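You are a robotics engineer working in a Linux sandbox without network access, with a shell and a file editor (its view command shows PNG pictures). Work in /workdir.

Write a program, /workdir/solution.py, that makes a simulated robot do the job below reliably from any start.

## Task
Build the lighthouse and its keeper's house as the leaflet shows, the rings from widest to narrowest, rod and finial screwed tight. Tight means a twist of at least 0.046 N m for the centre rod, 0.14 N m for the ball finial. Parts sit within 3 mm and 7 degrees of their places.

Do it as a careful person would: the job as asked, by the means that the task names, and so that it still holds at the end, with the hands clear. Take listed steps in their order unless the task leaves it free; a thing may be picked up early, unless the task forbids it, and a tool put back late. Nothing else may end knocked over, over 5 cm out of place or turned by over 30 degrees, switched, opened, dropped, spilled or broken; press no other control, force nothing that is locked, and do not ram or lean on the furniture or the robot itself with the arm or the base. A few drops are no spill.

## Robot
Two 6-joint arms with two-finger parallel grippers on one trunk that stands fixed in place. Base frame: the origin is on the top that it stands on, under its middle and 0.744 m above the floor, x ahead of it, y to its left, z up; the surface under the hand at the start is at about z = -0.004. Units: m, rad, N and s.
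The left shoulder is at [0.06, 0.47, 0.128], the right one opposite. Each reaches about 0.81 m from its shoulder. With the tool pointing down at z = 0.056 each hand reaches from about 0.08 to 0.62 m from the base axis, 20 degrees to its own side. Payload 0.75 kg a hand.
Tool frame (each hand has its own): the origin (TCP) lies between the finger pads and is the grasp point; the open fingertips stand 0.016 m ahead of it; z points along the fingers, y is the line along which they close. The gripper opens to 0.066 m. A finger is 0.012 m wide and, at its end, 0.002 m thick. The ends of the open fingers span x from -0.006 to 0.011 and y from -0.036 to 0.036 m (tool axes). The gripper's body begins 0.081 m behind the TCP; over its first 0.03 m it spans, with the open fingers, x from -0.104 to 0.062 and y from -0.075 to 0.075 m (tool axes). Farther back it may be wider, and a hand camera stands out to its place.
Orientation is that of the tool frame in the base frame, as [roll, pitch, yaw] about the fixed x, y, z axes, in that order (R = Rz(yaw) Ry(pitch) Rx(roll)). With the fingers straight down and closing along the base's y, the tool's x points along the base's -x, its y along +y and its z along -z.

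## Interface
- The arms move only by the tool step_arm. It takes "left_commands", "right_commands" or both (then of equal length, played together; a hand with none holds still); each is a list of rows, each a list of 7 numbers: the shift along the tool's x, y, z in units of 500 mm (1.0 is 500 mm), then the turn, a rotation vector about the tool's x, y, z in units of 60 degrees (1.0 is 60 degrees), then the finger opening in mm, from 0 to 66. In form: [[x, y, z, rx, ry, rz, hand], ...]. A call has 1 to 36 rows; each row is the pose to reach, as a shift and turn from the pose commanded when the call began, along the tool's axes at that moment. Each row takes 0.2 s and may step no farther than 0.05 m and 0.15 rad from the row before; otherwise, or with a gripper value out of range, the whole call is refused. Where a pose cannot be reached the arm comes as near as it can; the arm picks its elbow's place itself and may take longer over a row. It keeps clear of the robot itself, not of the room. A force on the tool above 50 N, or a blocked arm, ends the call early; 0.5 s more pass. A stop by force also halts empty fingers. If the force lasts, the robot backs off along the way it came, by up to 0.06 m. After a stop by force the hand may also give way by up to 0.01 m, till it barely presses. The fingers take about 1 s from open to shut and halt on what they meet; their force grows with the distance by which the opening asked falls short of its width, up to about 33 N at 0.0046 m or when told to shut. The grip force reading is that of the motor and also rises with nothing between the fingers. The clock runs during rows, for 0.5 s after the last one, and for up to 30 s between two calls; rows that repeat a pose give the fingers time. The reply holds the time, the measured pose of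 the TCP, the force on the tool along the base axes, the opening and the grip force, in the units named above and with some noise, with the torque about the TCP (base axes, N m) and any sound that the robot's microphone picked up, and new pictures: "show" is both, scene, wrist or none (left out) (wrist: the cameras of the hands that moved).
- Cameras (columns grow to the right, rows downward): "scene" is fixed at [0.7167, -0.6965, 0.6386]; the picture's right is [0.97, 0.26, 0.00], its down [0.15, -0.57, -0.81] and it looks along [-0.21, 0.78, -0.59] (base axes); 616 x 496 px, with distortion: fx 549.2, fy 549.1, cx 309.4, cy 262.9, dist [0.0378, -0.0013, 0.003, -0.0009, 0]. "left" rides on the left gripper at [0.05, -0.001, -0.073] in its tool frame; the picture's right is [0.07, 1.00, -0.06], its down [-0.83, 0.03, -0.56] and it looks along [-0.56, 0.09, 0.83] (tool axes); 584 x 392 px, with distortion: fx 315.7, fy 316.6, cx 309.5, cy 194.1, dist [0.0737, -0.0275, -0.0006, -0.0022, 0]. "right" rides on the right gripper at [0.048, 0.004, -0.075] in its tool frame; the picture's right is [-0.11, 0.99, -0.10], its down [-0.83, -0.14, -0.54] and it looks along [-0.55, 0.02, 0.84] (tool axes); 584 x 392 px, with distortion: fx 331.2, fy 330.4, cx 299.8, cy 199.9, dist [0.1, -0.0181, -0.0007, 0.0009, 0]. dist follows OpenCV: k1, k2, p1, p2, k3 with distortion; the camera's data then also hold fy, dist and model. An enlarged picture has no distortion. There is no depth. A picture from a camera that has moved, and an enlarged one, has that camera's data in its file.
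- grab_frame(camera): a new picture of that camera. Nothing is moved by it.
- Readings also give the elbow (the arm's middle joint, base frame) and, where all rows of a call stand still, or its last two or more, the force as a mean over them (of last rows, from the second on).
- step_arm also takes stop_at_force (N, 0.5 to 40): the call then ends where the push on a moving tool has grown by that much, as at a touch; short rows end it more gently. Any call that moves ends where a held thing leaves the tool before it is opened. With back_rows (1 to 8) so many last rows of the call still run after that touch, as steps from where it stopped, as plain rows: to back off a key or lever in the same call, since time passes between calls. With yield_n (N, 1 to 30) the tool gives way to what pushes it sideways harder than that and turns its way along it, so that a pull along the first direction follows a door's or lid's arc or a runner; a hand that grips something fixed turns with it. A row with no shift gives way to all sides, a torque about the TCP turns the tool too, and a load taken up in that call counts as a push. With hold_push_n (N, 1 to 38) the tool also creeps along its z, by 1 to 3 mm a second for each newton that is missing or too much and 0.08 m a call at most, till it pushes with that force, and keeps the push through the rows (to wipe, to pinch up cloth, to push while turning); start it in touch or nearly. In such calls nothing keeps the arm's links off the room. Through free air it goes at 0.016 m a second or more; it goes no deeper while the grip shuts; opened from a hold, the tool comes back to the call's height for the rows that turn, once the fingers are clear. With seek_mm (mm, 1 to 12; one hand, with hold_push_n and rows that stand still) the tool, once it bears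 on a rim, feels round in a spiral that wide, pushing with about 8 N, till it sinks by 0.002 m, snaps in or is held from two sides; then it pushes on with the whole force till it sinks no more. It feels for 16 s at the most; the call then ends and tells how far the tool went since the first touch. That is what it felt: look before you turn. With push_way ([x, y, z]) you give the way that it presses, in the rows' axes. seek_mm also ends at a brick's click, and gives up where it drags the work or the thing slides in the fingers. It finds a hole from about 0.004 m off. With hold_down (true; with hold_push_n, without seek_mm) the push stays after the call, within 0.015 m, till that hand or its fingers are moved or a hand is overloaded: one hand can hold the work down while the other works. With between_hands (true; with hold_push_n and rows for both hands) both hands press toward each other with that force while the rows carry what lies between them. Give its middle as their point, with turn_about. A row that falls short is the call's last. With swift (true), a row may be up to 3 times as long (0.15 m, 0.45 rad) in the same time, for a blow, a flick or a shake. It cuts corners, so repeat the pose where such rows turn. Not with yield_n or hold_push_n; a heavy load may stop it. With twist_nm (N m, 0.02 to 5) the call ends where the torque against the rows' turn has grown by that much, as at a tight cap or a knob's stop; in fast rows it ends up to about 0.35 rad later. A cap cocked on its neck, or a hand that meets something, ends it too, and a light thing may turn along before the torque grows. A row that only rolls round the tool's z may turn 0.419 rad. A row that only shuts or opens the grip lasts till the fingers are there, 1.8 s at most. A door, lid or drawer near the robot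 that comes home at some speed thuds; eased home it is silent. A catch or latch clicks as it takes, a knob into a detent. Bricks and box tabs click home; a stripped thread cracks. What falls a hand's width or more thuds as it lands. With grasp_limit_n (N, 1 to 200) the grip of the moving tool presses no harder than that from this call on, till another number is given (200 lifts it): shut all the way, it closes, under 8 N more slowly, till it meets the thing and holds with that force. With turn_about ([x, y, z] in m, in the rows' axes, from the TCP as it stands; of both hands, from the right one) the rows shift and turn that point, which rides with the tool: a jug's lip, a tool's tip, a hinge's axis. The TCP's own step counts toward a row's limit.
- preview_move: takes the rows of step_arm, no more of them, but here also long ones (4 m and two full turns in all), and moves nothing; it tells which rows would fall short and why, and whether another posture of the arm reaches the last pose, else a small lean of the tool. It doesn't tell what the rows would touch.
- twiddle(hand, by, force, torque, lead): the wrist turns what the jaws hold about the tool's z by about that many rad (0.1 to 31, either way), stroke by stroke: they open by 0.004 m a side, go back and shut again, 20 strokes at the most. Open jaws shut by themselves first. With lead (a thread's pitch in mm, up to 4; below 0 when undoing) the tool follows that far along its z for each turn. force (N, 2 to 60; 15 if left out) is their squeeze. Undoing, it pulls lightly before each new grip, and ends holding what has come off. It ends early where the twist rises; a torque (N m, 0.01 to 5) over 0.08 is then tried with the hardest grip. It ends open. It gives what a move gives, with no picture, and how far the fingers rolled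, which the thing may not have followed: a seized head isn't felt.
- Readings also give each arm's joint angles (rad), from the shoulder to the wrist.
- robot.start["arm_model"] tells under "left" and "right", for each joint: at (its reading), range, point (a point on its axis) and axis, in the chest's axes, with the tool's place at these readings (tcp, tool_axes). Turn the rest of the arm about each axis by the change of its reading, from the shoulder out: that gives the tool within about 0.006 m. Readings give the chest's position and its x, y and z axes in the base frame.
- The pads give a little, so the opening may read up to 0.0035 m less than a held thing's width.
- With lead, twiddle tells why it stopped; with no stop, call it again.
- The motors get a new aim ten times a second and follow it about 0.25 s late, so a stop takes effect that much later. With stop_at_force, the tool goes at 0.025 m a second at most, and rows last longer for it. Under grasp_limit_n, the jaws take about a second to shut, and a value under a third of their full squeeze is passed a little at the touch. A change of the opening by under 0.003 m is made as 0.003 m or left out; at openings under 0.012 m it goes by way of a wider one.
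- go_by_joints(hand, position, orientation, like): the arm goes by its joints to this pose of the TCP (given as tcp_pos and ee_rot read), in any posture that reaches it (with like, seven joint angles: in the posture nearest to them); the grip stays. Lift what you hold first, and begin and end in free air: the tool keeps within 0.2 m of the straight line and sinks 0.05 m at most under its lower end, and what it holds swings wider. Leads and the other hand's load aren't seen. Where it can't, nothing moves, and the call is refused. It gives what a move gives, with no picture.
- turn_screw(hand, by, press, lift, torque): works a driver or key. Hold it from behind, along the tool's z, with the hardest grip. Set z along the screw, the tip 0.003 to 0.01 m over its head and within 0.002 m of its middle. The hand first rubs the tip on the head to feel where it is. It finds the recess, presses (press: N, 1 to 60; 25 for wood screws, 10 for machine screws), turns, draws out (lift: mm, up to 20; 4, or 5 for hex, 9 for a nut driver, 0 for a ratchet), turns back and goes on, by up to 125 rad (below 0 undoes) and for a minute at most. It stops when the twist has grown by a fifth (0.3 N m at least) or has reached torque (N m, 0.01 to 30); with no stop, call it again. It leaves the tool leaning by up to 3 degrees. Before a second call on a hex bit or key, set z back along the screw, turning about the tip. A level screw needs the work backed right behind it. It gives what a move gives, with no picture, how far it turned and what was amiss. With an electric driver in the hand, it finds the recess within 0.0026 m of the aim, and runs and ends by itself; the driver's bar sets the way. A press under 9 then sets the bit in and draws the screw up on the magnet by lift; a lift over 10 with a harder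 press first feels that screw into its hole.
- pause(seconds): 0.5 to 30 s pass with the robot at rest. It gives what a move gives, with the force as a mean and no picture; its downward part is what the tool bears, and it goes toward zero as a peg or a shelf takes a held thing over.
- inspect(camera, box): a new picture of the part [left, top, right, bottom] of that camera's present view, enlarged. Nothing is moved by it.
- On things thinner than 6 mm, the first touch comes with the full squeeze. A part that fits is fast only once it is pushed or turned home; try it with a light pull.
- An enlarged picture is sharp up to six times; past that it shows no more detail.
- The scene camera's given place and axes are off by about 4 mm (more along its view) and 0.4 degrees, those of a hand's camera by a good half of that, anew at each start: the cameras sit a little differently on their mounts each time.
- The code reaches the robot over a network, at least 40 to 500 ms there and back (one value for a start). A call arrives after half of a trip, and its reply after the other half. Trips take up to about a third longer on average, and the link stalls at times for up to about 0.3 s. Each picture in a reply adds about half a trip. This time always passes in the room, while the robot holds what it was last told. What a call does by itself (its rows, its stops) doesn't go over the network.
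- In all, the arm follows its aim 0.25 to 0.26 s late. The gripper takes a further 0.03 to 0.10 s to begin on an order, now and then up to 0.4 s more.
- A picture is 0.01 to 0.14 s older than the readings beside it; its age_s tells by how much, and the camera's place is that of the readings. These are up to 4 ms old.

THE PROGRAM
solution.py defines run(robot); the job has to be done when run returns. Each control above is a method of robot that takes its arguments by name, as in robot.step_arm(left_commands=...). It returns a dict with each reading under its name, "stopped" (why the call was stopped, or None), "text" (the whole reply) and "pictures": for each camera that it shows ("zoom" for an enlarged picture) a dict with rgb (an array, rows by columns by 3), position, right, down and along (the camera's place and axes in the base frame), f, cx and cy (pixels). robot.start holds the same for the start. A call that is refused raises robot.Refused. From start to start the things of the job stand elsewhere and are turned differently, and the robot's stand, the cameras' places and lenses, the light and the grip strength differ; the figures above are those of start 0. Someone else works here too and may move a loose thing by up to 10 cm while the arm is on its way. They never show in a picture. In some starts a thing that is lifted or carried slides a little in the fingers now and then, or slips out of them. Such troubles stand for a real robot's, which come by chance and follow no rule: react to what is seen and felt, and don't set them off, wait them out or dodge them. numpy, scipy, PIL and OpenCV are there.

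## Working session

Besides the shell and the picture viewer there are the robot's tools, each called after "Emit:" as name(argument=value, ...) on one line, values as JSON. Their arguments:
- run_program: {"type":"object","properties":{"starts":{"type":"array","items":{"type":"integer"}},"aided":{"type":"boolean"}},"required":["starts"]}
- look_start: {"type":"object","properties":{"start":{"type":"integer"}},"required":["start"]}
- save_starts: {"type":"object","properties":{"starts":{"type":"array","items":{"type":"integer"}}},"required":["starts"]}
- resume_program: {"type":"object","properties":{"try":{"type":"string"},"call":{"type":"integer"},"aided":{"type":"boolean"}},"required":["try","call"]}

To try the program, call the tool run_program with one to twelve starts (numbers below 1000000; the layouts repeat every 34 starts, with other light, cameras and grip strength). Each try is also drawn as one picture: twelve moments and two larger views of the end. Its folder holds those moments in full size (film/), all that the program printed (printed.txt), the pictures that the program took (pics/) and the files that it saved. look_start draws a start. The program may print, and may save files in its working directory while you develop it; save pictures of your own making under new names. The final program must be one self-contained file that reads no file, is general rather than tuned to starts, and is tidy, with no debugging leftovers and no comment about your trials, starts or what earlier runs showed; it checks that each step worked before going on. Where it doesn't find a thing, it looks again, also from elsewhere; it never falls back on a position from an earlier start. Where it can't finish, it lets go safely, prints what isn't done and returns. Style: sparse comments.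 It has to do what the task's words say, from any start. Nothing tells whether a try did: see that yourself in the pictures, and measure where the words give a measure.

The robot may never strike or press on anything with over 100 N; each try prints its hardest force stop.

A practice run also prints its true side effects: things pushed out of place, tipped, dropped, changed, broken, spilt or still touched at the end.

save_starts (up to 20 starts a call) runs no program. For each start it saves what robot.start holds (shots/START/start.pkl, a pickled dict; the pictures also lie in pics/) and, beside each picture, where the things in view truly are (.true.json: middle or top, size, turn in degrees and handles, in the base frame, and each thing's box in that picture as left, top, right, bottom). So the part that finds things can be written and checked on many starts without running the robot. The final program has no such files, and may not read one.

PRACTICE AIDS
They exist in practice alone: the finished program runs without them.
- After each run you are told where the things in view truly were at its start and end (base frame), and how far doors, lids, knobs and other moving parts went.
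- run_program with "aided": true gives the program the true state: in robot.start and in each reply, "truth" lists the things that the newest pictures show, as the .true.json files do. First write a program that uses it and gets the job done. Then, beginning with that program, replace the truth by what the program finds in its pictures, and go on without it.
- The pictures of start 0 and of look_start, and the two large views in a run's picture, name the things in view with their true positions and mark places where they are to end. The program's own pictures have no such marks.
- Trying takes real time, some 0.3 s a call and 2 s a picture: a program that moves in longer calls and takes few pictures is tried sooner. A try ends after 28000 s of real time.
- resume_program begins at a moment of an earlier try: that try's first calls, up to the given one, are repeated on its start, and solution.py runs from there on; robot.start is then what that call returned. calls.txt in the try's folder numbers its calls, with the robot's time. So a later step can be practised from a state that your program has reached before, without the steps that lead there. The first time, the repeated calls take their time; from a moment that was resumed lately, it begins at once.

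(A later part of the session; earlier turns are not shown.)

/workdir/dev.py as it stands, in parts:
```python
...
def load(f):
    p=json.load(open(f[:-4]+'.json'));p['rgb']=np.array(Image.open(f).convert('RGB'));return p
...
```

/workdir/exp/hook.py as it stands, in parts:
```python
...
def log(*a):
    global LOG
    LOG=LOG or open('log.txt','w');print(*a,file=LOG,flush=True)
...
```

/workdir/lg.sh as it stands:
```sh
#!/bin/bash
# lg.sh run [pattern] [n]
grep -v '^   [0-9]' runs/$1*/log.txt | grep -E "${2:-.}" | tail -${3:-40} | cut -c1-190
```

```bash
cd /workdir; cat src/k_fit.py src/l_job.py src/z_run.py; cat exp/hook.py exp/full.py
```

```text
# slack: how far past its seen height a part is run down lightly; light, hard: the least run with each grip, as heights
# can be misjudged; stops: half of a hard stroke; firm: a twist that counts (N m).
THREADS = {'rod': SimpleNamespace(slack=0.2 * MM, light=5 * MM, hard=8.5 * MM, stops=5, firm=0.06),
           'finial': SimpleNamespace(slack=-0.7 * MM, light=4 * MM, hard=7 * MM, stops=3, firm=0.1)}


class Fitter(Handler):
    """Fits parts on their pegs, on the rod and on the threads."""
    run_down = 0.0

    def seat(self, name, height=0.0):
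        base, at, _ = SEATS[name]
        return self.things[base].place(*at) @ pose(height * EZ)

    def run_of(self, name):
        return SEATS[name][2] * self.scale.value

    def berth(self, thing):
        name = thing.name
        return Berth(self, thing, self.seat(name), self.run_of(name) + 4 * MM, name in RINGS, (8,))

    def offset(self, thing):
        return (inv(self.seat(thing.name)) @ thing.T)[:3, 3]

    def around(self, name, low, high):
        return apply(self.seat(name), box((-0.025, 0, 0.025), (-0.025, 0, 0.025), np.linspace(low, high, 3)))

    def company(self, thing, points):
        """A part, the rock, and what is built near some points."""
        return [other for other in self.things.values() if other is thing or other.name == 'rock'
                or other.root.name == 'rock' and other.distance(points).min() < 0.03]

    def watch(self, thing, points, touched=True):
        """Look at a part and what it goes on; a touch may have shifted the rock."""
        rock = self.things['rock']
        self.belief.loosen(rock, spread((2, 2, 0), (0, 0, 1.2)) * (1 if touched else 0.1))
        self.belief.loosen(thing, spread(0.3, 0.4))
        found = self.regard(self.company(thing, points), points)
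        if thing not in found or len(found) < 2:
            raise Lost('rock' if thing in found else thing.name)

    def thread(self, arm, depth, enough, within):
        """Line the held part up over its peg or rod, lower it by a depth, and see that it went on by enough."""
        thing = arm.held
        name, run = thing.name, self.run_of(thing.name)
        points = self.around(name, max(run - 0.025, 0.003), run + 0.03)
        self.witness(arm.other, self.company(thing, points), points)
        self.watch(thing, np.vstack([points, thing.point(thing.shape.corners.clip(None, 30))]), False)
        bias = np.zeros(3)
        for attempt in range(5):
            self.line_up(arm, bias + (run + 3 * MM) * EZ, points, within, attempt > 0)
            for _ in range(2):
                arm.glide(self.tool_for(arm, self.seat(name, max(run - depth, 0)) @ pose(bias)), 0.003, learn=0)
                self.watch(thing, points)
                if self.engaged(thing, enough - 0.7 * MM * (attempt > 1)):
                    return
                bias = (0.5 * bias - self.offset(thing) * (0.6, 0.6, 0)).clip(-1.2 * MM, 1.2 * MM)
                if norm(self.offset(thing)[:2]) > 3 * MM:
                    break
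            arm.glide(shifted(arm.T, 0.006 * EZ), 0.004, learn=0)
        raise Setback(f'the {name} does not go on')

    def line_up(self, arm, offset, points, within, touched):
        thing, lead = arm.held, np.zeros(3)
        for k in range(5):
            goal = self.tool_for(arm, self.seat(thing.name) @ pose(offset))
            arm.glide(shifted(goal, lead), 0.006)
            lead += 0.35 * (k > 0) * (goal - arm.T)[:3, 3].clip(-2 * MM, 2 * MM)
            self.watch(thing, points, touched or self.offset(thing)[2] < offset[2] - 1.5 * MM)
            if norm((self.offset(thing) - offset)[:2]) < within:
                return

    def press_home(self, arm):
        thing, points = arm.held, self.around(arm.held.name, 0.003, 0.03)
        arm.glide(self.tool_for(arm, self.seat(thing.name)), 0.003, learn=0)
        for force in (6, 12, 20, 28, 34):
            before = self.offset(thing)[2]
            if force == 20:
                arm.grip(0.0, 200)
            arm.press(force)
            slid = -self.offset(thing)[2]
            if slid > 1 * MM:
                self.belief.hang(thing, arm, IN_HAND, shifted(thing.T, slid * EZ))
            self.watch(thing, points)
            if force > 6 and before - 0.5 * MM < self.offset(thing)[2] < 1.2 * MM:
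                return

    def engaged(self, thing, depth=3 * MM):
        offset = self.offset(thing)
        return norm(offset[:2]) < 4 * MM and offset[2] < self.run_of(thing.name) - depth

    def fit(self, arm):
        name, self.run_down = arm.held.name, 0.0
        stance = self.carry(arm, self.berth(arm.held))
        if name in PEGGED + SCREWED:
            self.thread(arm, 5.5 * MM, 2.5 * MM, 0.7 * MM)
            if name in PEGGED:
                self.press_home(arm)
        else:
            self.thread(arm, 23 * MM, 15 * MM, (2 if name == 'glazing' else 1.2) * MM)
            arm.glide(self.tool_for(arm, self.seat(name, stance.drop)), 0.007, learn=0)
        self.release(arm, stance)

    def release(self, arm, stance=None):
        """Let go of a part that is on its peg or on the rod."""
        name = arm.held.name
        height = max(self.offset(arm.held)[2], 0.1 * MM) * (name in PEGGED + SCREWED)
        self.let_go(arm, stance, self.things[SEATS[name][0]], self.seat(name, height),
                    spread((0.4, 0.4, 2) if height else (1, 1, 3), 1.5))

    def sits(self, thing, height=2.2 * MM):
        self.watch(thing, np.vstack([self.around(thing.name, 0.003, 0.03), thing.point(thing.shape.corners)]))
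        offset, seat = self.offset(thing), self.seat(thing.name)
        turn = abs(wrap(2 * yaw_of(inv(seat) @ thing.T))) / 2 * (thing.name in SQUARE)
        tilt = angle(thing.T[:3, 2], seat[:3, 2])
        return norm(offset[:2]) < 2.2 * MM and offset[2] < height and max(tilt, turn) < 5 * DEG

    def reseat(self, thing):
        """Take hold again of a part that is not home, and bring it home."""
        here = Berth(self, thing, thing.T)
        stance = transfer(self, here, here)[1]
        if stance is None:
            raise Setback(f'no room to take the {thing.name}')
        arm = stance.arm
        self.take(thing, stance)
        self.witness(arm.other, [thing], thing.point(thing.shape.corners))
        if thing.name in PEGGED:
            self.press_home(arm)
        else:
            for _ in range(2):
                height = self.offset(thing)[2]
                arm.glide(self.tool_for(arm, self.seat(thing.name, max(height - 5 * MM, 0))), 0.003, learn=0)
                self.watch(thing, thing.point(thing.shape.corners))
        self.release(arm, stance)

    def hold_rock(self, brace):
        arm, rock = brace.arm, self.things['rock']
        tool, arm.opening = inv(rock.T) @ brace.site @ brace.grasp, brace.opening
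        self.travel(arm, brace.path[-1])
        for height in (0.006, -0.001):
            self.look(arm.camera, [thing for thing in self.things.values() if thing.root is rock])
            arm.glide(shifted(rock.T @ tool, height * EZ), 0.004, learn=0)
        arm.bear_down(12)
        if (rock.T @ tool - arm.T)[2, 3] > 7 * MM:
            raise Setback('the hand slid off the rock')

    def screw(self, thing):
        """Run a part down its thread in wide, light strokes, then tighten it in short ones with the hardest grip."""
        thread, height = THREADS[thing.name], max(self.offset(thing)[2], 0)
        home = self.run_down + height + thread.slack
        turner, twists, tight = Turner(self, thing), [], False
        while self.run_down < max(home * (height > 1.5 * MM), thread.light):
            turner.stroke(len(turner.grasps), 10)
        turner.feel_friction(thread.stops)
        while not tight and self.run_down < max(home + 2.2 * MM, thread.hard):
            twists.append(turner.stroke(thread.stops, 200))
            tight = sum(twist for twist in twists[-6:] if twist > thread.firm) > 6 * thread.firm
        turner.leave()
        self.belief.loosen(thing, spread((0, 0, 2), 0))
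        if not self.sits(thing, (2.5 if tight else 1.2) * MM):
            raise Setback(f'the {thing.name} is not screwed home')


class Turner:
    """Turns an upright part clockwise, stroke by stroke: one hand swings round it, the other holds the rock down."""

    def __init__(self, cell, thing):
        self.cell, self.thing, self.friction = cell, thing, []
        floor, depth = (ROD_TOP * cell.scale.value / MM - 22, 7) if thing.name == 'rod' else (2.2, 9.5)
        self.opening, self.foot = HOLDS[thing.name][2] + 14, cell.around(thing.name, 0.003, 0.03)
        self.head = np.array(box((-12, 12), (-12, 12), (floor - 20, floor + 30))) * MM
        self.arm, stops, self.brace = widest_swing(cell, thing, floor, depth, self.opening, self.foot)
        arm, self.grasps = self.arm, [stop.grasp for stop in stops]
        edge = min(6, (len(stops) - 1) // 2)
        self.at = self.home = min(range(edge, len(stops) - edge), key=lambda k: abs(stops[k].q[5]))
        tool, q = thing.T @ self.grasps[self.home], stops[self.home].q
        entries = [arm.near(T, q) for by in (0.025, 0.015)
                   for T in (backed_off(tool, by), tool @ pose(-1.6 * by * EZ), shifted(tool, 1.6 * by * EZ))]
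        self.entry = next((entry for entry in entries if entry is not None), q - (0, 0.08, 0, 0, 0, 0))
        cell.park(arm)
        if self.brace:
            cell.hold_rock(self.brace)
        else:
            cell.park(arm.other)
        arm.opening = self.opening
        cell.travel(arm, self.entry)
        cell.watch(thing, self.foot)
        self.peer()
        arm.glide(thing.T @ self.grasps[self.home], 0.006)
        self.peer()

    def peer(self):
        cell, thing, points = self.cell, self.thing, apply(self.thing.T, self.head)
        cell.belief.loosen(thing.root, spread((0.7, 0.7, 0), 0))
        cell.belief.loosen(thing, spread((0, 0, 0.12), 0))
        if not cell.look(self.arm.camera, cell.company(thing, points), points):
            cell.watch(thing, self.foot)

    def sweep(self, to, sink=0.0):
        """Swing towards a stop, as far as there is room."""
        arm, path, first, way = self.arm, [self.arm.q], self.at, 1 if to >= self.at else -1
        obstacles = self.cell.obstacles(arm, [self.thing])
        for k in range(first, int(np.clip(to, 0, len(self.grasps) - 1)) + way, way):
            q = arm.near(shifted(self.thing.T @ self.grasps[k], -sink * EZ), path[-1])
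            if k != first and (k - self.home) * way > 0:
                if q is None or arm.room(q) < 0.08 or obstacles.room(arm, q, self.opening, fingers=0.02) < 0.01:
                    break
            if q is not None:
                path.append(q)
                self.at = k
        if len(path) < 2:
            raise Setback(f'the {self.thing.name} has moved out of reach')
        arm.follow(path[1:] + path[-1:], learn=0)

    def feel_friction(self, stops):
        """Note the torque that an empty stroke reads."""
        self.sweep(self.home - stops)
        self.friction = []
        for to in (self.home, self.home + stops):
            self.sweep(to)
            self.friction.append(self.arm.torque[2])
        self.peer()

    def stroke(self, stops, squeeze):
        """Turn the part over so many stops on each side of the middle; gives the twist at the end."""
        arm, thing = self.arm, self.thing
        self.sweep(self.home - stops - 1)
        self.peer()
        self.sweep(self.at + 1)
        self.friction.append(arm.torque[2])
        arm.grip(0.0, squeeze)
        if arm.empty:
            raise Lost(thing.name)
        first = self.at
        self.sweep(self.home + stops, 0.6 * MM)
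        twist = arm.torque[2] - np.quantile(self.friction, 0.6)
        arm.grip(self.opening)
        run = max(self.at - first, 1) * SWING_STEP / (2 * np.pi) * PITCH
        self.cell.run_down += run
        thing.value = shifted(thing.value, -np.clip(self.cell.offset(thing)[2], 0, run) * EZ)
        self.peer()
        return twist

    def leave(self):
        self.sweep(self.home)
        self.arm.follow(list(np.linspace(self.arm.q, self.entry, 6)[1:]))
        if self.brace:
            self.brace.arm.glide(self.brace.arm.true_pose(self.brace.path[-1]), 0.006, learn=0)


class Builder(Fitter):
    """Does the leaflet's steps in order, and tries again where one goes wrong."""

    def __init__(self, robot):
        super().__init__(robot)
        self.todo, self.lost, self.barred = list(SEATS), ['rock', *SEATS], []
        self.raw = list(self.arms)

    def build(self):
        for arm in self.raw:
            arm.jump(arm.q - [0, 0.35, 0, 0, 0, 0])
        for arm in self.raw:
            arm.jump(self.parked(arm))
        failures = 0
        while self.todo and failures < 12:
            try:
                if failures:
                    self.recover()
                self.step(self.todo[0])
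                self.todo.pop(0)
                failures, self.barred = 0, []
            except (Setback, self.robot.Refused) as setback:
                self.note(setback)
                failures += 1

    def note(self, setback):
        print(f'Setback: {setback}')
        self.lost += [name for name in getattr(setback, 'names', []) if name not in self.lost]

    def locate(self, name):
        """Find a part and the rock if they are lost; another part of its colour may have been taken for it."""
        for doubtful in (False, True):
            if {name, 'rock'} & {*self.lost}:
                rivals = [thing.name for thing in self.loose() if doubtful and TINTS[thing.name] == TINTS[name]]
                self.lost = self.search(list(dict.fromkeys(self.lost + rivals)))
        if {name, 'rock'} & {*self.lost}:
            raise Lost(*self.lost)
        return self.things[name]

    def step(self, name):
        thing = self.locate(name)
        while self.raw:
            self.calibrate(self.raw.pop())
        if thing.parent in self.arms:
            self.fit(thing.parent)
        if thing.parent is self.table and name != 'rod' and (name in SMALL or self.barred or thing.T[2, 2] < 0.7):
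            self.examine(thing)
        while thing.parent is self.table:
            target = self.berth(thing)
            stance, berth = route(self, Berth(self, thing, thing.T), target, self.barred)
            self.barred.append((stance.arm, stance.grasp))
            self.take(thing, stance)
            self.lift(stance.arm)
            if berth is target:
                self.fit(stance.arm)
            else:
                self.set_down(stance.arm, berth)
                self.barred.pop()
        if not self.sits(thing, self.run_of(name) - 1.5 * MM if name in SCREWED else 2.2 * MM):
            if self.engaged(thing):
                self.reseat(thing)
            else:
                self.belief.hang(thing, self.table, spread(2, 2))
            raise Setback('it was not home')
        if name in SCREWED:
            self.screw(thing)
        self.belief.hang(thing, thing.parent, spread((0.7, 0.7, 0.4) if name == 'glazing' else 0.3, 0.2),
                         self.seat(name) @ pose(self.offset(thing) * (1, 1, 0) * (name == 'glazing')))

    def recover(self):
        """Empty the hands and back them out; a part stays in the hand if only the rock is lost."""
        for arm in self.arms:
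            thing = arm.held
            if thing is not None and self.engaged(thing, -0.01 if arm.empty else 3 * MM):
                self.lost = [name for name in self.lost if name != thing.name]
                self.release(arm)
            elif thing is not None and arm.empty:
                self.note(Lost(thing.name))
                self.let_go(arm, None, self.table, arm.stance.site, spread(5, 5))
            elif thing is not None and 'rock' not in self.lost:
                self.withdraw(arm)
                self.put_back(arm)
            elif thing is None and arm.opening == 0:
                arm.grip(min(arm.width + 14, 66))
            self.withdraw(arm)

    def stand_clear(self):
        """Put down whatever is held, and take both hands away."""
        for attempt in range(4):
            try:
                if attempt or self.todo:
                    self.lost = []
                    self.recover()
                for arm in self.arms[::(-1) ** attempt]:
                    self.park(arm)
                return
            except (Setback, self.robot.Refused) as setback:
                self.note(setback)

    def undone(self):
        """The parts that were not fitted, or that the scene camera no longer finds in their places."""
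        built = [self.things[name] for name in SEATS if name not in self.todo]
        if not built:
            return self.todo
        points = np.vstack([thing.point(thing.shape.corners) for thing in built])
        view = self.snap(self.scene, self.scene.box_around(points, 10))
        return self.study_all(self.scene, view, built) + self.todo


def run(robot):
    builder = Builder(robot)
    try:
        builder.build()
    finally:
        builder.stand_clear()
    undone = builder.undone()
    print('Not done: ' + ', '.join(undone) if undone else 'The lighthouse and the house are built.')


import pickle, time, traceback, sys, os, types
np.set_printoptions(precision=1,suppress=True,linewidth=200)
LOG=None
def log(*a):
    global LOG
    LOG=LOG or open('log.txt','w');print(*a,file=LOG,flush=True)
TRUE={'rock base':'rock','gallery':'gallery','beacon lens':'lens','lamp glazing':'glazing','tower roof':'cap','keeper house':'house','house roof':'roof','chimney':'chimney','toy spruce':'spruce'}
class Tap:
    def __init__(s,robot): s.r=robot;s.start=robot.start;s.Refused=robot.Refused;s.log=[];s.truth={};s.n=0;s.clock=0;s.cell=None;s.eat(robot.start)
    def eat(s,r):
        for t in r.get('truth') or []:
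            n=TRUE.get(t['name'])
            if t['name']=='tower ring' and s.cell: n=min(RINGS,key=lambda m:abs(2*shape_of(m).corners[:,0].max()*s.cell.scale.value-t['size'][0]))
            if n: s.truth[n]=t
    def __getattr__(s,k):
        def f(**a):
            r=getattr(s.r,k)(**a);s.n+=1;s.eat(r);s.clock=r.get('clock',s.clock)
            if k not in('inspect','grab_frame'):
                s.last=r
                s.log.append((s.n,k,{x:y for x,y in r.items() if x not in('pictures','truth','text')}))
                extra=[l for l in r['text'].split('\n') if l.strip() and not l.startswith(('left_','right_','chest','clock'))]
                extra=[l for l in extra if 'joints allow' not in l and not l.startswith(('stops so far','stopped in'))]
                if r['stopped'] or extra: log(f'!   [{s.n} {k}]',r['stopped'] or '',' / '.join(extra)[:300])
            return r
        return f
def hooked(Base):
    class Dev(Base):
        def __init__(s,robot,ck=None):
            tap=Tap(robot)
            if ck:
                class U(pickle.Unpickler):
                    def persistent_load(u,i): return tap if i=='robot' else shape_of(i[1]) if i[0]=='shape' else globals()[i[1]]
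                tap.n,tap.truth,d=U(open(ck,'rb')).load();s.handled=set();s.mistaken=[];s.__dict__.update(d)
                for a in s.arms: a.__dict__.setdefault('adrift',False);a.__dict__.setdefault('stance',None);a.trunk=Thing('trunk',TRUNK,pose(a.chain.shoulder),Scale(MM))
            else: super().__init__(tap)
            tap.cell=s;s.view=None;s.t0=time.time()
        def save(s):
            s.flush();shapes={id(t.shape):n for n,t in s.things.items()}
            class P(pickle.Pickler):
                def persistent_id(p,o):
                    if o is s.robot: return 'robot'
                    if id(o) in shapes: return ('shape',shapes[id(o)])
                    if isinstance(o,type) and globals().get(o.__name__) is o: return ('class',o.__name__)
            pickle.dump(dict(log=s.robot.log),open('log.pkl','wb'))
            with open(f'ck{s.robot.n}.pkl','wb') as f: P(f).dump((s.robot.n,s.robot.truth,s.__dict__))
        def say(s,*a): log(f'#{s.robot.n} t{s.robot.clock:.0f} r{time.time()-s.t0:.0f}',*a)
        def flush(s):
            if s.view is not None: cv2.imwrite(s.file,s.im[...,::-1],[1,85])
            s.view=s.im=None
        def snap(s,camera,box):
            s.flush();s.view=v=super().snap(camera,box);s.im=v.rgb.copy();s.file=f'L{s.robot.n:04d}{camera.name[0]}.jpg';return v
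        def err(s,t):
            tr=s.robot.truth.get(t.name)
            if tr is None: return ''
            c=t.shape.corners;top=max([c[:,2].max()]+[z+h for _,z,h in t.shape.wires])
            return f"err{(t.point((c.min(0)+(*c.max(0)[:2],top))/2)-tr['centre'])/MM} tilt {angle(t.T[:3,2],EZ)/DEG:.1f}/{tr.get('tilt',0)}"
        def study(s,camera,view,thing,*a,**k):
            global track
            t0=track;got=[]
            def track(*a): got.append(t0(*a));return got[-1]
            view.T=camera.T;before=thing.at(thing.T)
            try: ok=super().study(camera,view,thing,*a,**k)
            finally: track=t0
            if not got: return ok
            f=ok or got[0]
            if view is s.view:
                oth=view.in_front(before,s.screens(camera),20)
                for t,col,sp in((before,(255,255,0),14),(f.thing,(0,255,0) if ok else (255,0,255),7)):
                    for u in view.outline(t,oth,sp)[1]: cv2.circle(s.im,(int(u[0]),int(u[1])),0 if sp>9 else 1,col,-1)
            if f.count: log(f'   {s.robot.n}{camera.name[0]} {thing.name:8s}{"" if ok else " NO"}{"" if f is got[0] else " MOVED"} sh{f.share:.2f} n{f.count} su{f.surprise:.0f} d{gap(before.T,f.thing.T)/spread(1,1)}',s.err(thing))
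            return ok
        def finish(s):
            s.flush();pickle.dump(dict(log=s.robot.log),open('log.pkl','wb'))
    return Dev
def resumed(robot,Base):
    import glob
    want=[l.split() for l in open('/workdir/resume.txt') if l.strip()]
    me=os.getcwd().split('start')[-1].split('_')[0]
    ck=[w[0] for w in want if w[0].split('start')[-1].split('/')[0].split('_')[0]==me] if robot.start['clock']>0 else []
    return hooked(Base)(robot,'/workdir/runs/'+ck[-1] if ck else None)
def traced(Base):
    class T(Base):
        def step(s,n):
            s.save();s.say('STEP',n);super().step(n);t=s.things[n];r=s.things['rock'];tr=s.robot.truth.get('rock',{})
            s.say('DONE',n,s.offset(t)/MM,'rock',r.T[:2,3]/MM,'%.1f'%(yaw_of(r.T)/DEG))
        def take(s,t,st):
            s.say('pick',st.arm.side,'lean %.0f cost %.1f'%(np.arctan2(-st.grasp[2,0],-st.grasp[2,2])/DEG,st.cost));super().take(t,st);s.say('width %.1f/%.1f sq %.0f'%(st.arm.width,st.width,st.arm.squeeze),gap(inv(st.grasp),t.value)/spread(1,1))
        def watch(s,t,P,*a):
            super().watch(t,P,*a);r=s.things['rock']
            log('   ',s.robot.n,sys._getframe(1).f_code.co_name,s.offset(t)/MM,'tilt %.1f'%(angle(t.T[:3,2],s.seat(t.name)[:3,2])/DEG),'rock',r.T[:2,3]/MM,'%.1f'%(yaw_of(r.T)/DEG),t.parent.force if isinstance(t.parent,Arm) else '')
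        def let_go(s,arm,st,*a): s.say('let go drop %.0f'%(st.drop/MM if st else -1));super().let_go(arm,st,*a)
        def examine(s,t):
            a=angle(t.T[:3,2],EZ)/DEG;super().examine(t);s.say('examined',t.name,'tilt %.0f -> %.0f'%(a,angle(t.T[:3,2],EZ)/DEG))
        def note(s,e): s.say('SETBACK',e,'<',' '.join(f.name for f in traceback.extract_tb(e.__traceback__)[2:]));super().note(e)
        def panorama(s,cam,*a):
            v=super().panorama(cam,*a);s.flush()
            if 'mat' not in s.things:
                me=os.getcwd().split('start')[-1];cv2.imwrite(f'/workdir/pano/{me}.png',v.rgb[...,::-1])
                pickle.dump(dict(f=v.f,cx=v.centre[0],cy=v.centre[1],T=v.T,start=s.robot.start),open(f'/workdir/pano/{me}.pkl','wb'))
            else: cv2.imwrite(f'P{s.robot.n:04d}.jpg',v.rgb[...,::-1])
            return v
        def survey(s,cam,v,names):
            m=super().survey(cam,v,names);s.say('survey',cam.name,len(names),'missing',m);return m
    return T
class Turner(Turner):
    def __init__(s,c,t):
        h=c.offset(t)[2]/MM;super().__init__(c,t);c.save();c.say('TURNER h %.1f'%h,s.arm.side,len(s.grasps)*7.5,'home',s.home,'lean %.0f'%(angle(s.grasps[0][:3,2],-EZ)/DEG),'brace',s.brace and s.brace.arm.force)
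    def sweep(s,*a):
        f=s.at;super().sweep(*a)
        if len(a)>1: s.tz=s.arm.torque[2];s.f=f;s.w=s.arm.width;s.sq=s.arm.squeeze
    def stroke(s,*a):
        t=super().stroke(*a);r=s.thing.root
        s.cell.say('stroke',*a[1:],f'{s.f}-{s.at}','tz %.2f/%.2f run %.2f w%.1f sq%.0f'%(s.tz,s.tz-t,s.cell.run_down/MM,s.w,s.sq),s.cell.offset(s.thing)/MM,'rock',r.T[:2,3]/MM,'%.1f'%(yaw_of(r.T)/DEG));return t
def run(robot):
    c=resumed(robot,traced(Builder))
    try:
        c.build()
        c.stand_clear()
        c.say('FINISHED',c.undone())
    except Exception: log(traceback.format_exc())
    c.save();c.finish()
```

```bash
cd /workdir; python3 -c "
import pickle,glob,numpy as np
np.set_printoptions(precision=3,suppress=True)
L=pickle.load(open(glob.glob('runs/033_start111*/log.pkl')[0],'rb'))['log']
for n,k,r in L[-15:]: print(n,k,np.array(r['right_joint angles']),r['right_contact_force'])
"; for s in 156 160 161; do echo == $s; ./lg.sh 033_start$s . 30; done; ps aux | grep python | head
```

```text
34 step_arm [ 0.302  0.639  0.     0.342 -0.012  0.473  0.01 ] [2.0, -0.7, 2.8]
35 step_arm [ 0.541  0.648  0.     0.374 -0.002  0.466 -0.002] [18.1, 9.5, 8.2]
37 step_arm [ 0.578  0.681  0.     0.239  0.005  0.534 -0.005] [-7.3, -5.1, -2.7]
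39 step_arm [0.62  0.686 0.    0.309 0.003 0.499 0.   ] [9.6, 7.5, 1.1]
41 step_arm [0.66  0.705 0.    0.239 0.    0.539 0.   ] [3.4, 2.6, 0.9]
43 step_arm [ 0.702  0.696  0.     0.244 -0.002  0.539  0.   ] [-3.9, -3.5, -4.6]
45 step_arm [ 0.738  0.686  0.     0.312  0.01   0.499 -0.012] [15.9, 13.9, 8.5]
47 step_arm [ 0.778  0.688  0.     0.298 -0.003  0.511  0.003] [-1.9, -2.6, -7.9]
49 step_arm [ 0.819  0.688  0.     0.312 -0.002  0.503 -0.003] [14.9, 13.6, 7.0]
51 step_arm [ 0.86   0.67   0.     0.347  0.002  0.49  -0.002] [17.6, 18.0, 10.5]
53 step_arm [ 0.899  0.679  0.     0.339  0.     0.487 -0.003] [16.3, 18.0, 10.0]
55 step_arm [ 0.939  0.665  0.     0.363 -0.007  0.478  0.005] [17.1, 20.5, 11.7]
57 step_arm [ 0.981  0.66   0.     0.377  0.005  0.473 -0.005] [15.4, 24.6, 13.1]
59 step_arm [ 1.019  0.658  0.     0.379  0.003  0.478 -0.007] [15.8, 23.3, 12.2]
61 step_arm [ 1.059  0.703  0.     0.288 -0.003  0.525  0.002] [10.2, 15.7, 5.8]
== 156
#13 t7 r73 survey scene 18 missing []
#32 t70 r251 HOP 1.828591374363349 [488.  -13.6  27.8] [ 0. -1.  0.]
#32 t70 r251 pick right lean 42 cost 0.7
#40 t120 r291 width 51.3/54.3 sq 22 [ 0.2 -0.  -0.9  0.  -0.  -0. ]
#49 t138 r314 let go drop 0
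#54 t145 r324 AT err[-6.5 -8.8 -2.4] tilt 93.4/94 [ 0.5  0.1 -3.6]
#54 t145 r353 HOP 2.567837717963849 [436.6 221.9  24. ] [-0. -0. -1.]
#54 t145 r353 pick left lean 135 cost 1.3
#62 t185 r384 width 52.2/54.2 sq 22 [ 1.6  0.  -0.7  0.3  0.5 -0.1]
#72 t205 r410 let go drop 0
#79 t212 r420 AT err[-6.3 -1.5 -1.2] tilt 179.6/180 [ 0.1  0.6 -3.7]
#79 t212 r420 RECOVER
#79 t212 r420 STEP ring 1
#89 t218 r432 survey scene 1 missing []
#98 t241 r458 examined ring 1 tilt 3 -> 180
#98 t241 r468 pick left lean 135 cost 0.7
#106 t268 r487 width 51.9/54.1 sq 22 [ 0.1 -0.   0.2 -0.3 -0.  -0.2]
#116 t285 r511 let go drop 0
#120 t289 r519 pick right lean 52 cost 1.0
#130 t313 r540 width 51.0/54.1 sq 22 [ 0.7 -0.   0.  -0.1  0.2 -0.1]
#138 t332 r565 let go drop 0
#141 t335 r569 UPRIGHT err[ 34.5 282.6 -18.2] tilt 179.5/0
== 160
#13 t7 r63 survey scene 18 missing []
#32 t75 r253 HOP 1.8929113964342754 [525.3 -52.1  23. ] [ 0.2 -1.  -0. ]
#32 t75 r253 pick right lean 52 cost 0.8
#40 t127 r293 width 42.4/44.3 sq 16 [-0.2 -0.  -2.   0.1  0.1  0.1]
#50 t150 r324 let go drop 0
#57 t158 r334 AT err[-3.1 -1.3 -6.2] tilt 89.9/90 [ 1.3  1.8 -4.2]
#57 t158 r353 HOP 2.0473853594204416 [423.3 330.7  21.1] [-0.  0. -1.]
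#57 t158 r353 pick left lean 135 cost 1.4
#65 t193 r381 width 43.0/44.3 sq 16 [ 1.4  0.  -0.1  0.1  0.2 -0.1]
#74 t214 r408 let go drop 0
#79 t222 r416 AT err[-3.8  4.8 -4.9] tilt 175.7/180 [ 1.3 -0.4 -4. ]
#79 t222 r416 RECOVER
#79 t222 r416 STEP cap
#89 t228 r435 survey scene 1 missing []
#99 t264 r472 examined cap tilt 180 -> 180
#99 t264 r485 pick left lean 135 cost 0.7
#106 t293 r505 width 43.0/44.3 sq 16 [ 0.7  0.  -1.7 -0.2  0.1 -0. ]
#114 t312 r530 let go drop 0
#117 t316 r534 SETBACK lost sight of the cap < step set_down
#119 t323 r540 STEP cap
#130 t333 r561 survey scene 1 missing []
#140 t369 r594 examined cap tilt 180 -> 180
#140 t369 r610 pick left lean -135 cost 0.9
#150 t404 r638 width 43.0/44.2 sq 15 [-0.5  0.  -1.6 -0.1 -0.2  0.1]
#159 t424 r665 let go drop 0
#162 t428 r672 pick left lean 52 cost 0.8
#173 t454 r694 width 43.0/44.2 sq 16 [-1.6 -0.   1.2  0.1 -0.   0.1]
#181 t471 r715 let go drop 0
#184 t475 r721 UPRIGHT err[  4.5 313.5 -22.8] tilt 176.0/0
== 161
#13 t6 r62 survey scene 18 missing []
#32 t67 r207 HOP 1.571102097019133 [ 384.4 -128.9   32.3] [ 0.8 -0.7  0. ]
#32 t67 r207 pick right lean 42 cost 0.7
#40 t117 r248 width 51.2/54.5 sq 18 [ 0.4  0.  -0.2  0.   0.2  0.1]
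#51 t137 r282 let go drop 0
#55 t140 r287 SETBACK lost sight of the gallery < set_down
#57 t147 r292 RECOVER
#57 t147 r292 STEP gallery
#68 t155 r306 survey scene 1 missing []
#78 t180 r336 examined gallery tilt 1 -> 1
#78 t180 r338 pick left lean 30 cost 0.9
#89 t209 r362 width 52.9/54.3 sq 18 [-0.5 -0.   1.5  0.4 -0.2  0.2]
#97 t222 r382 let go drop 0
#101 t226 r389 UPRIGHT err[ -20.2 -220.8   -4.2] tilt 90.3/0
agent    10772  0.0  0.0   4320  2676 ?        S    23:28   0:00 grep python
```

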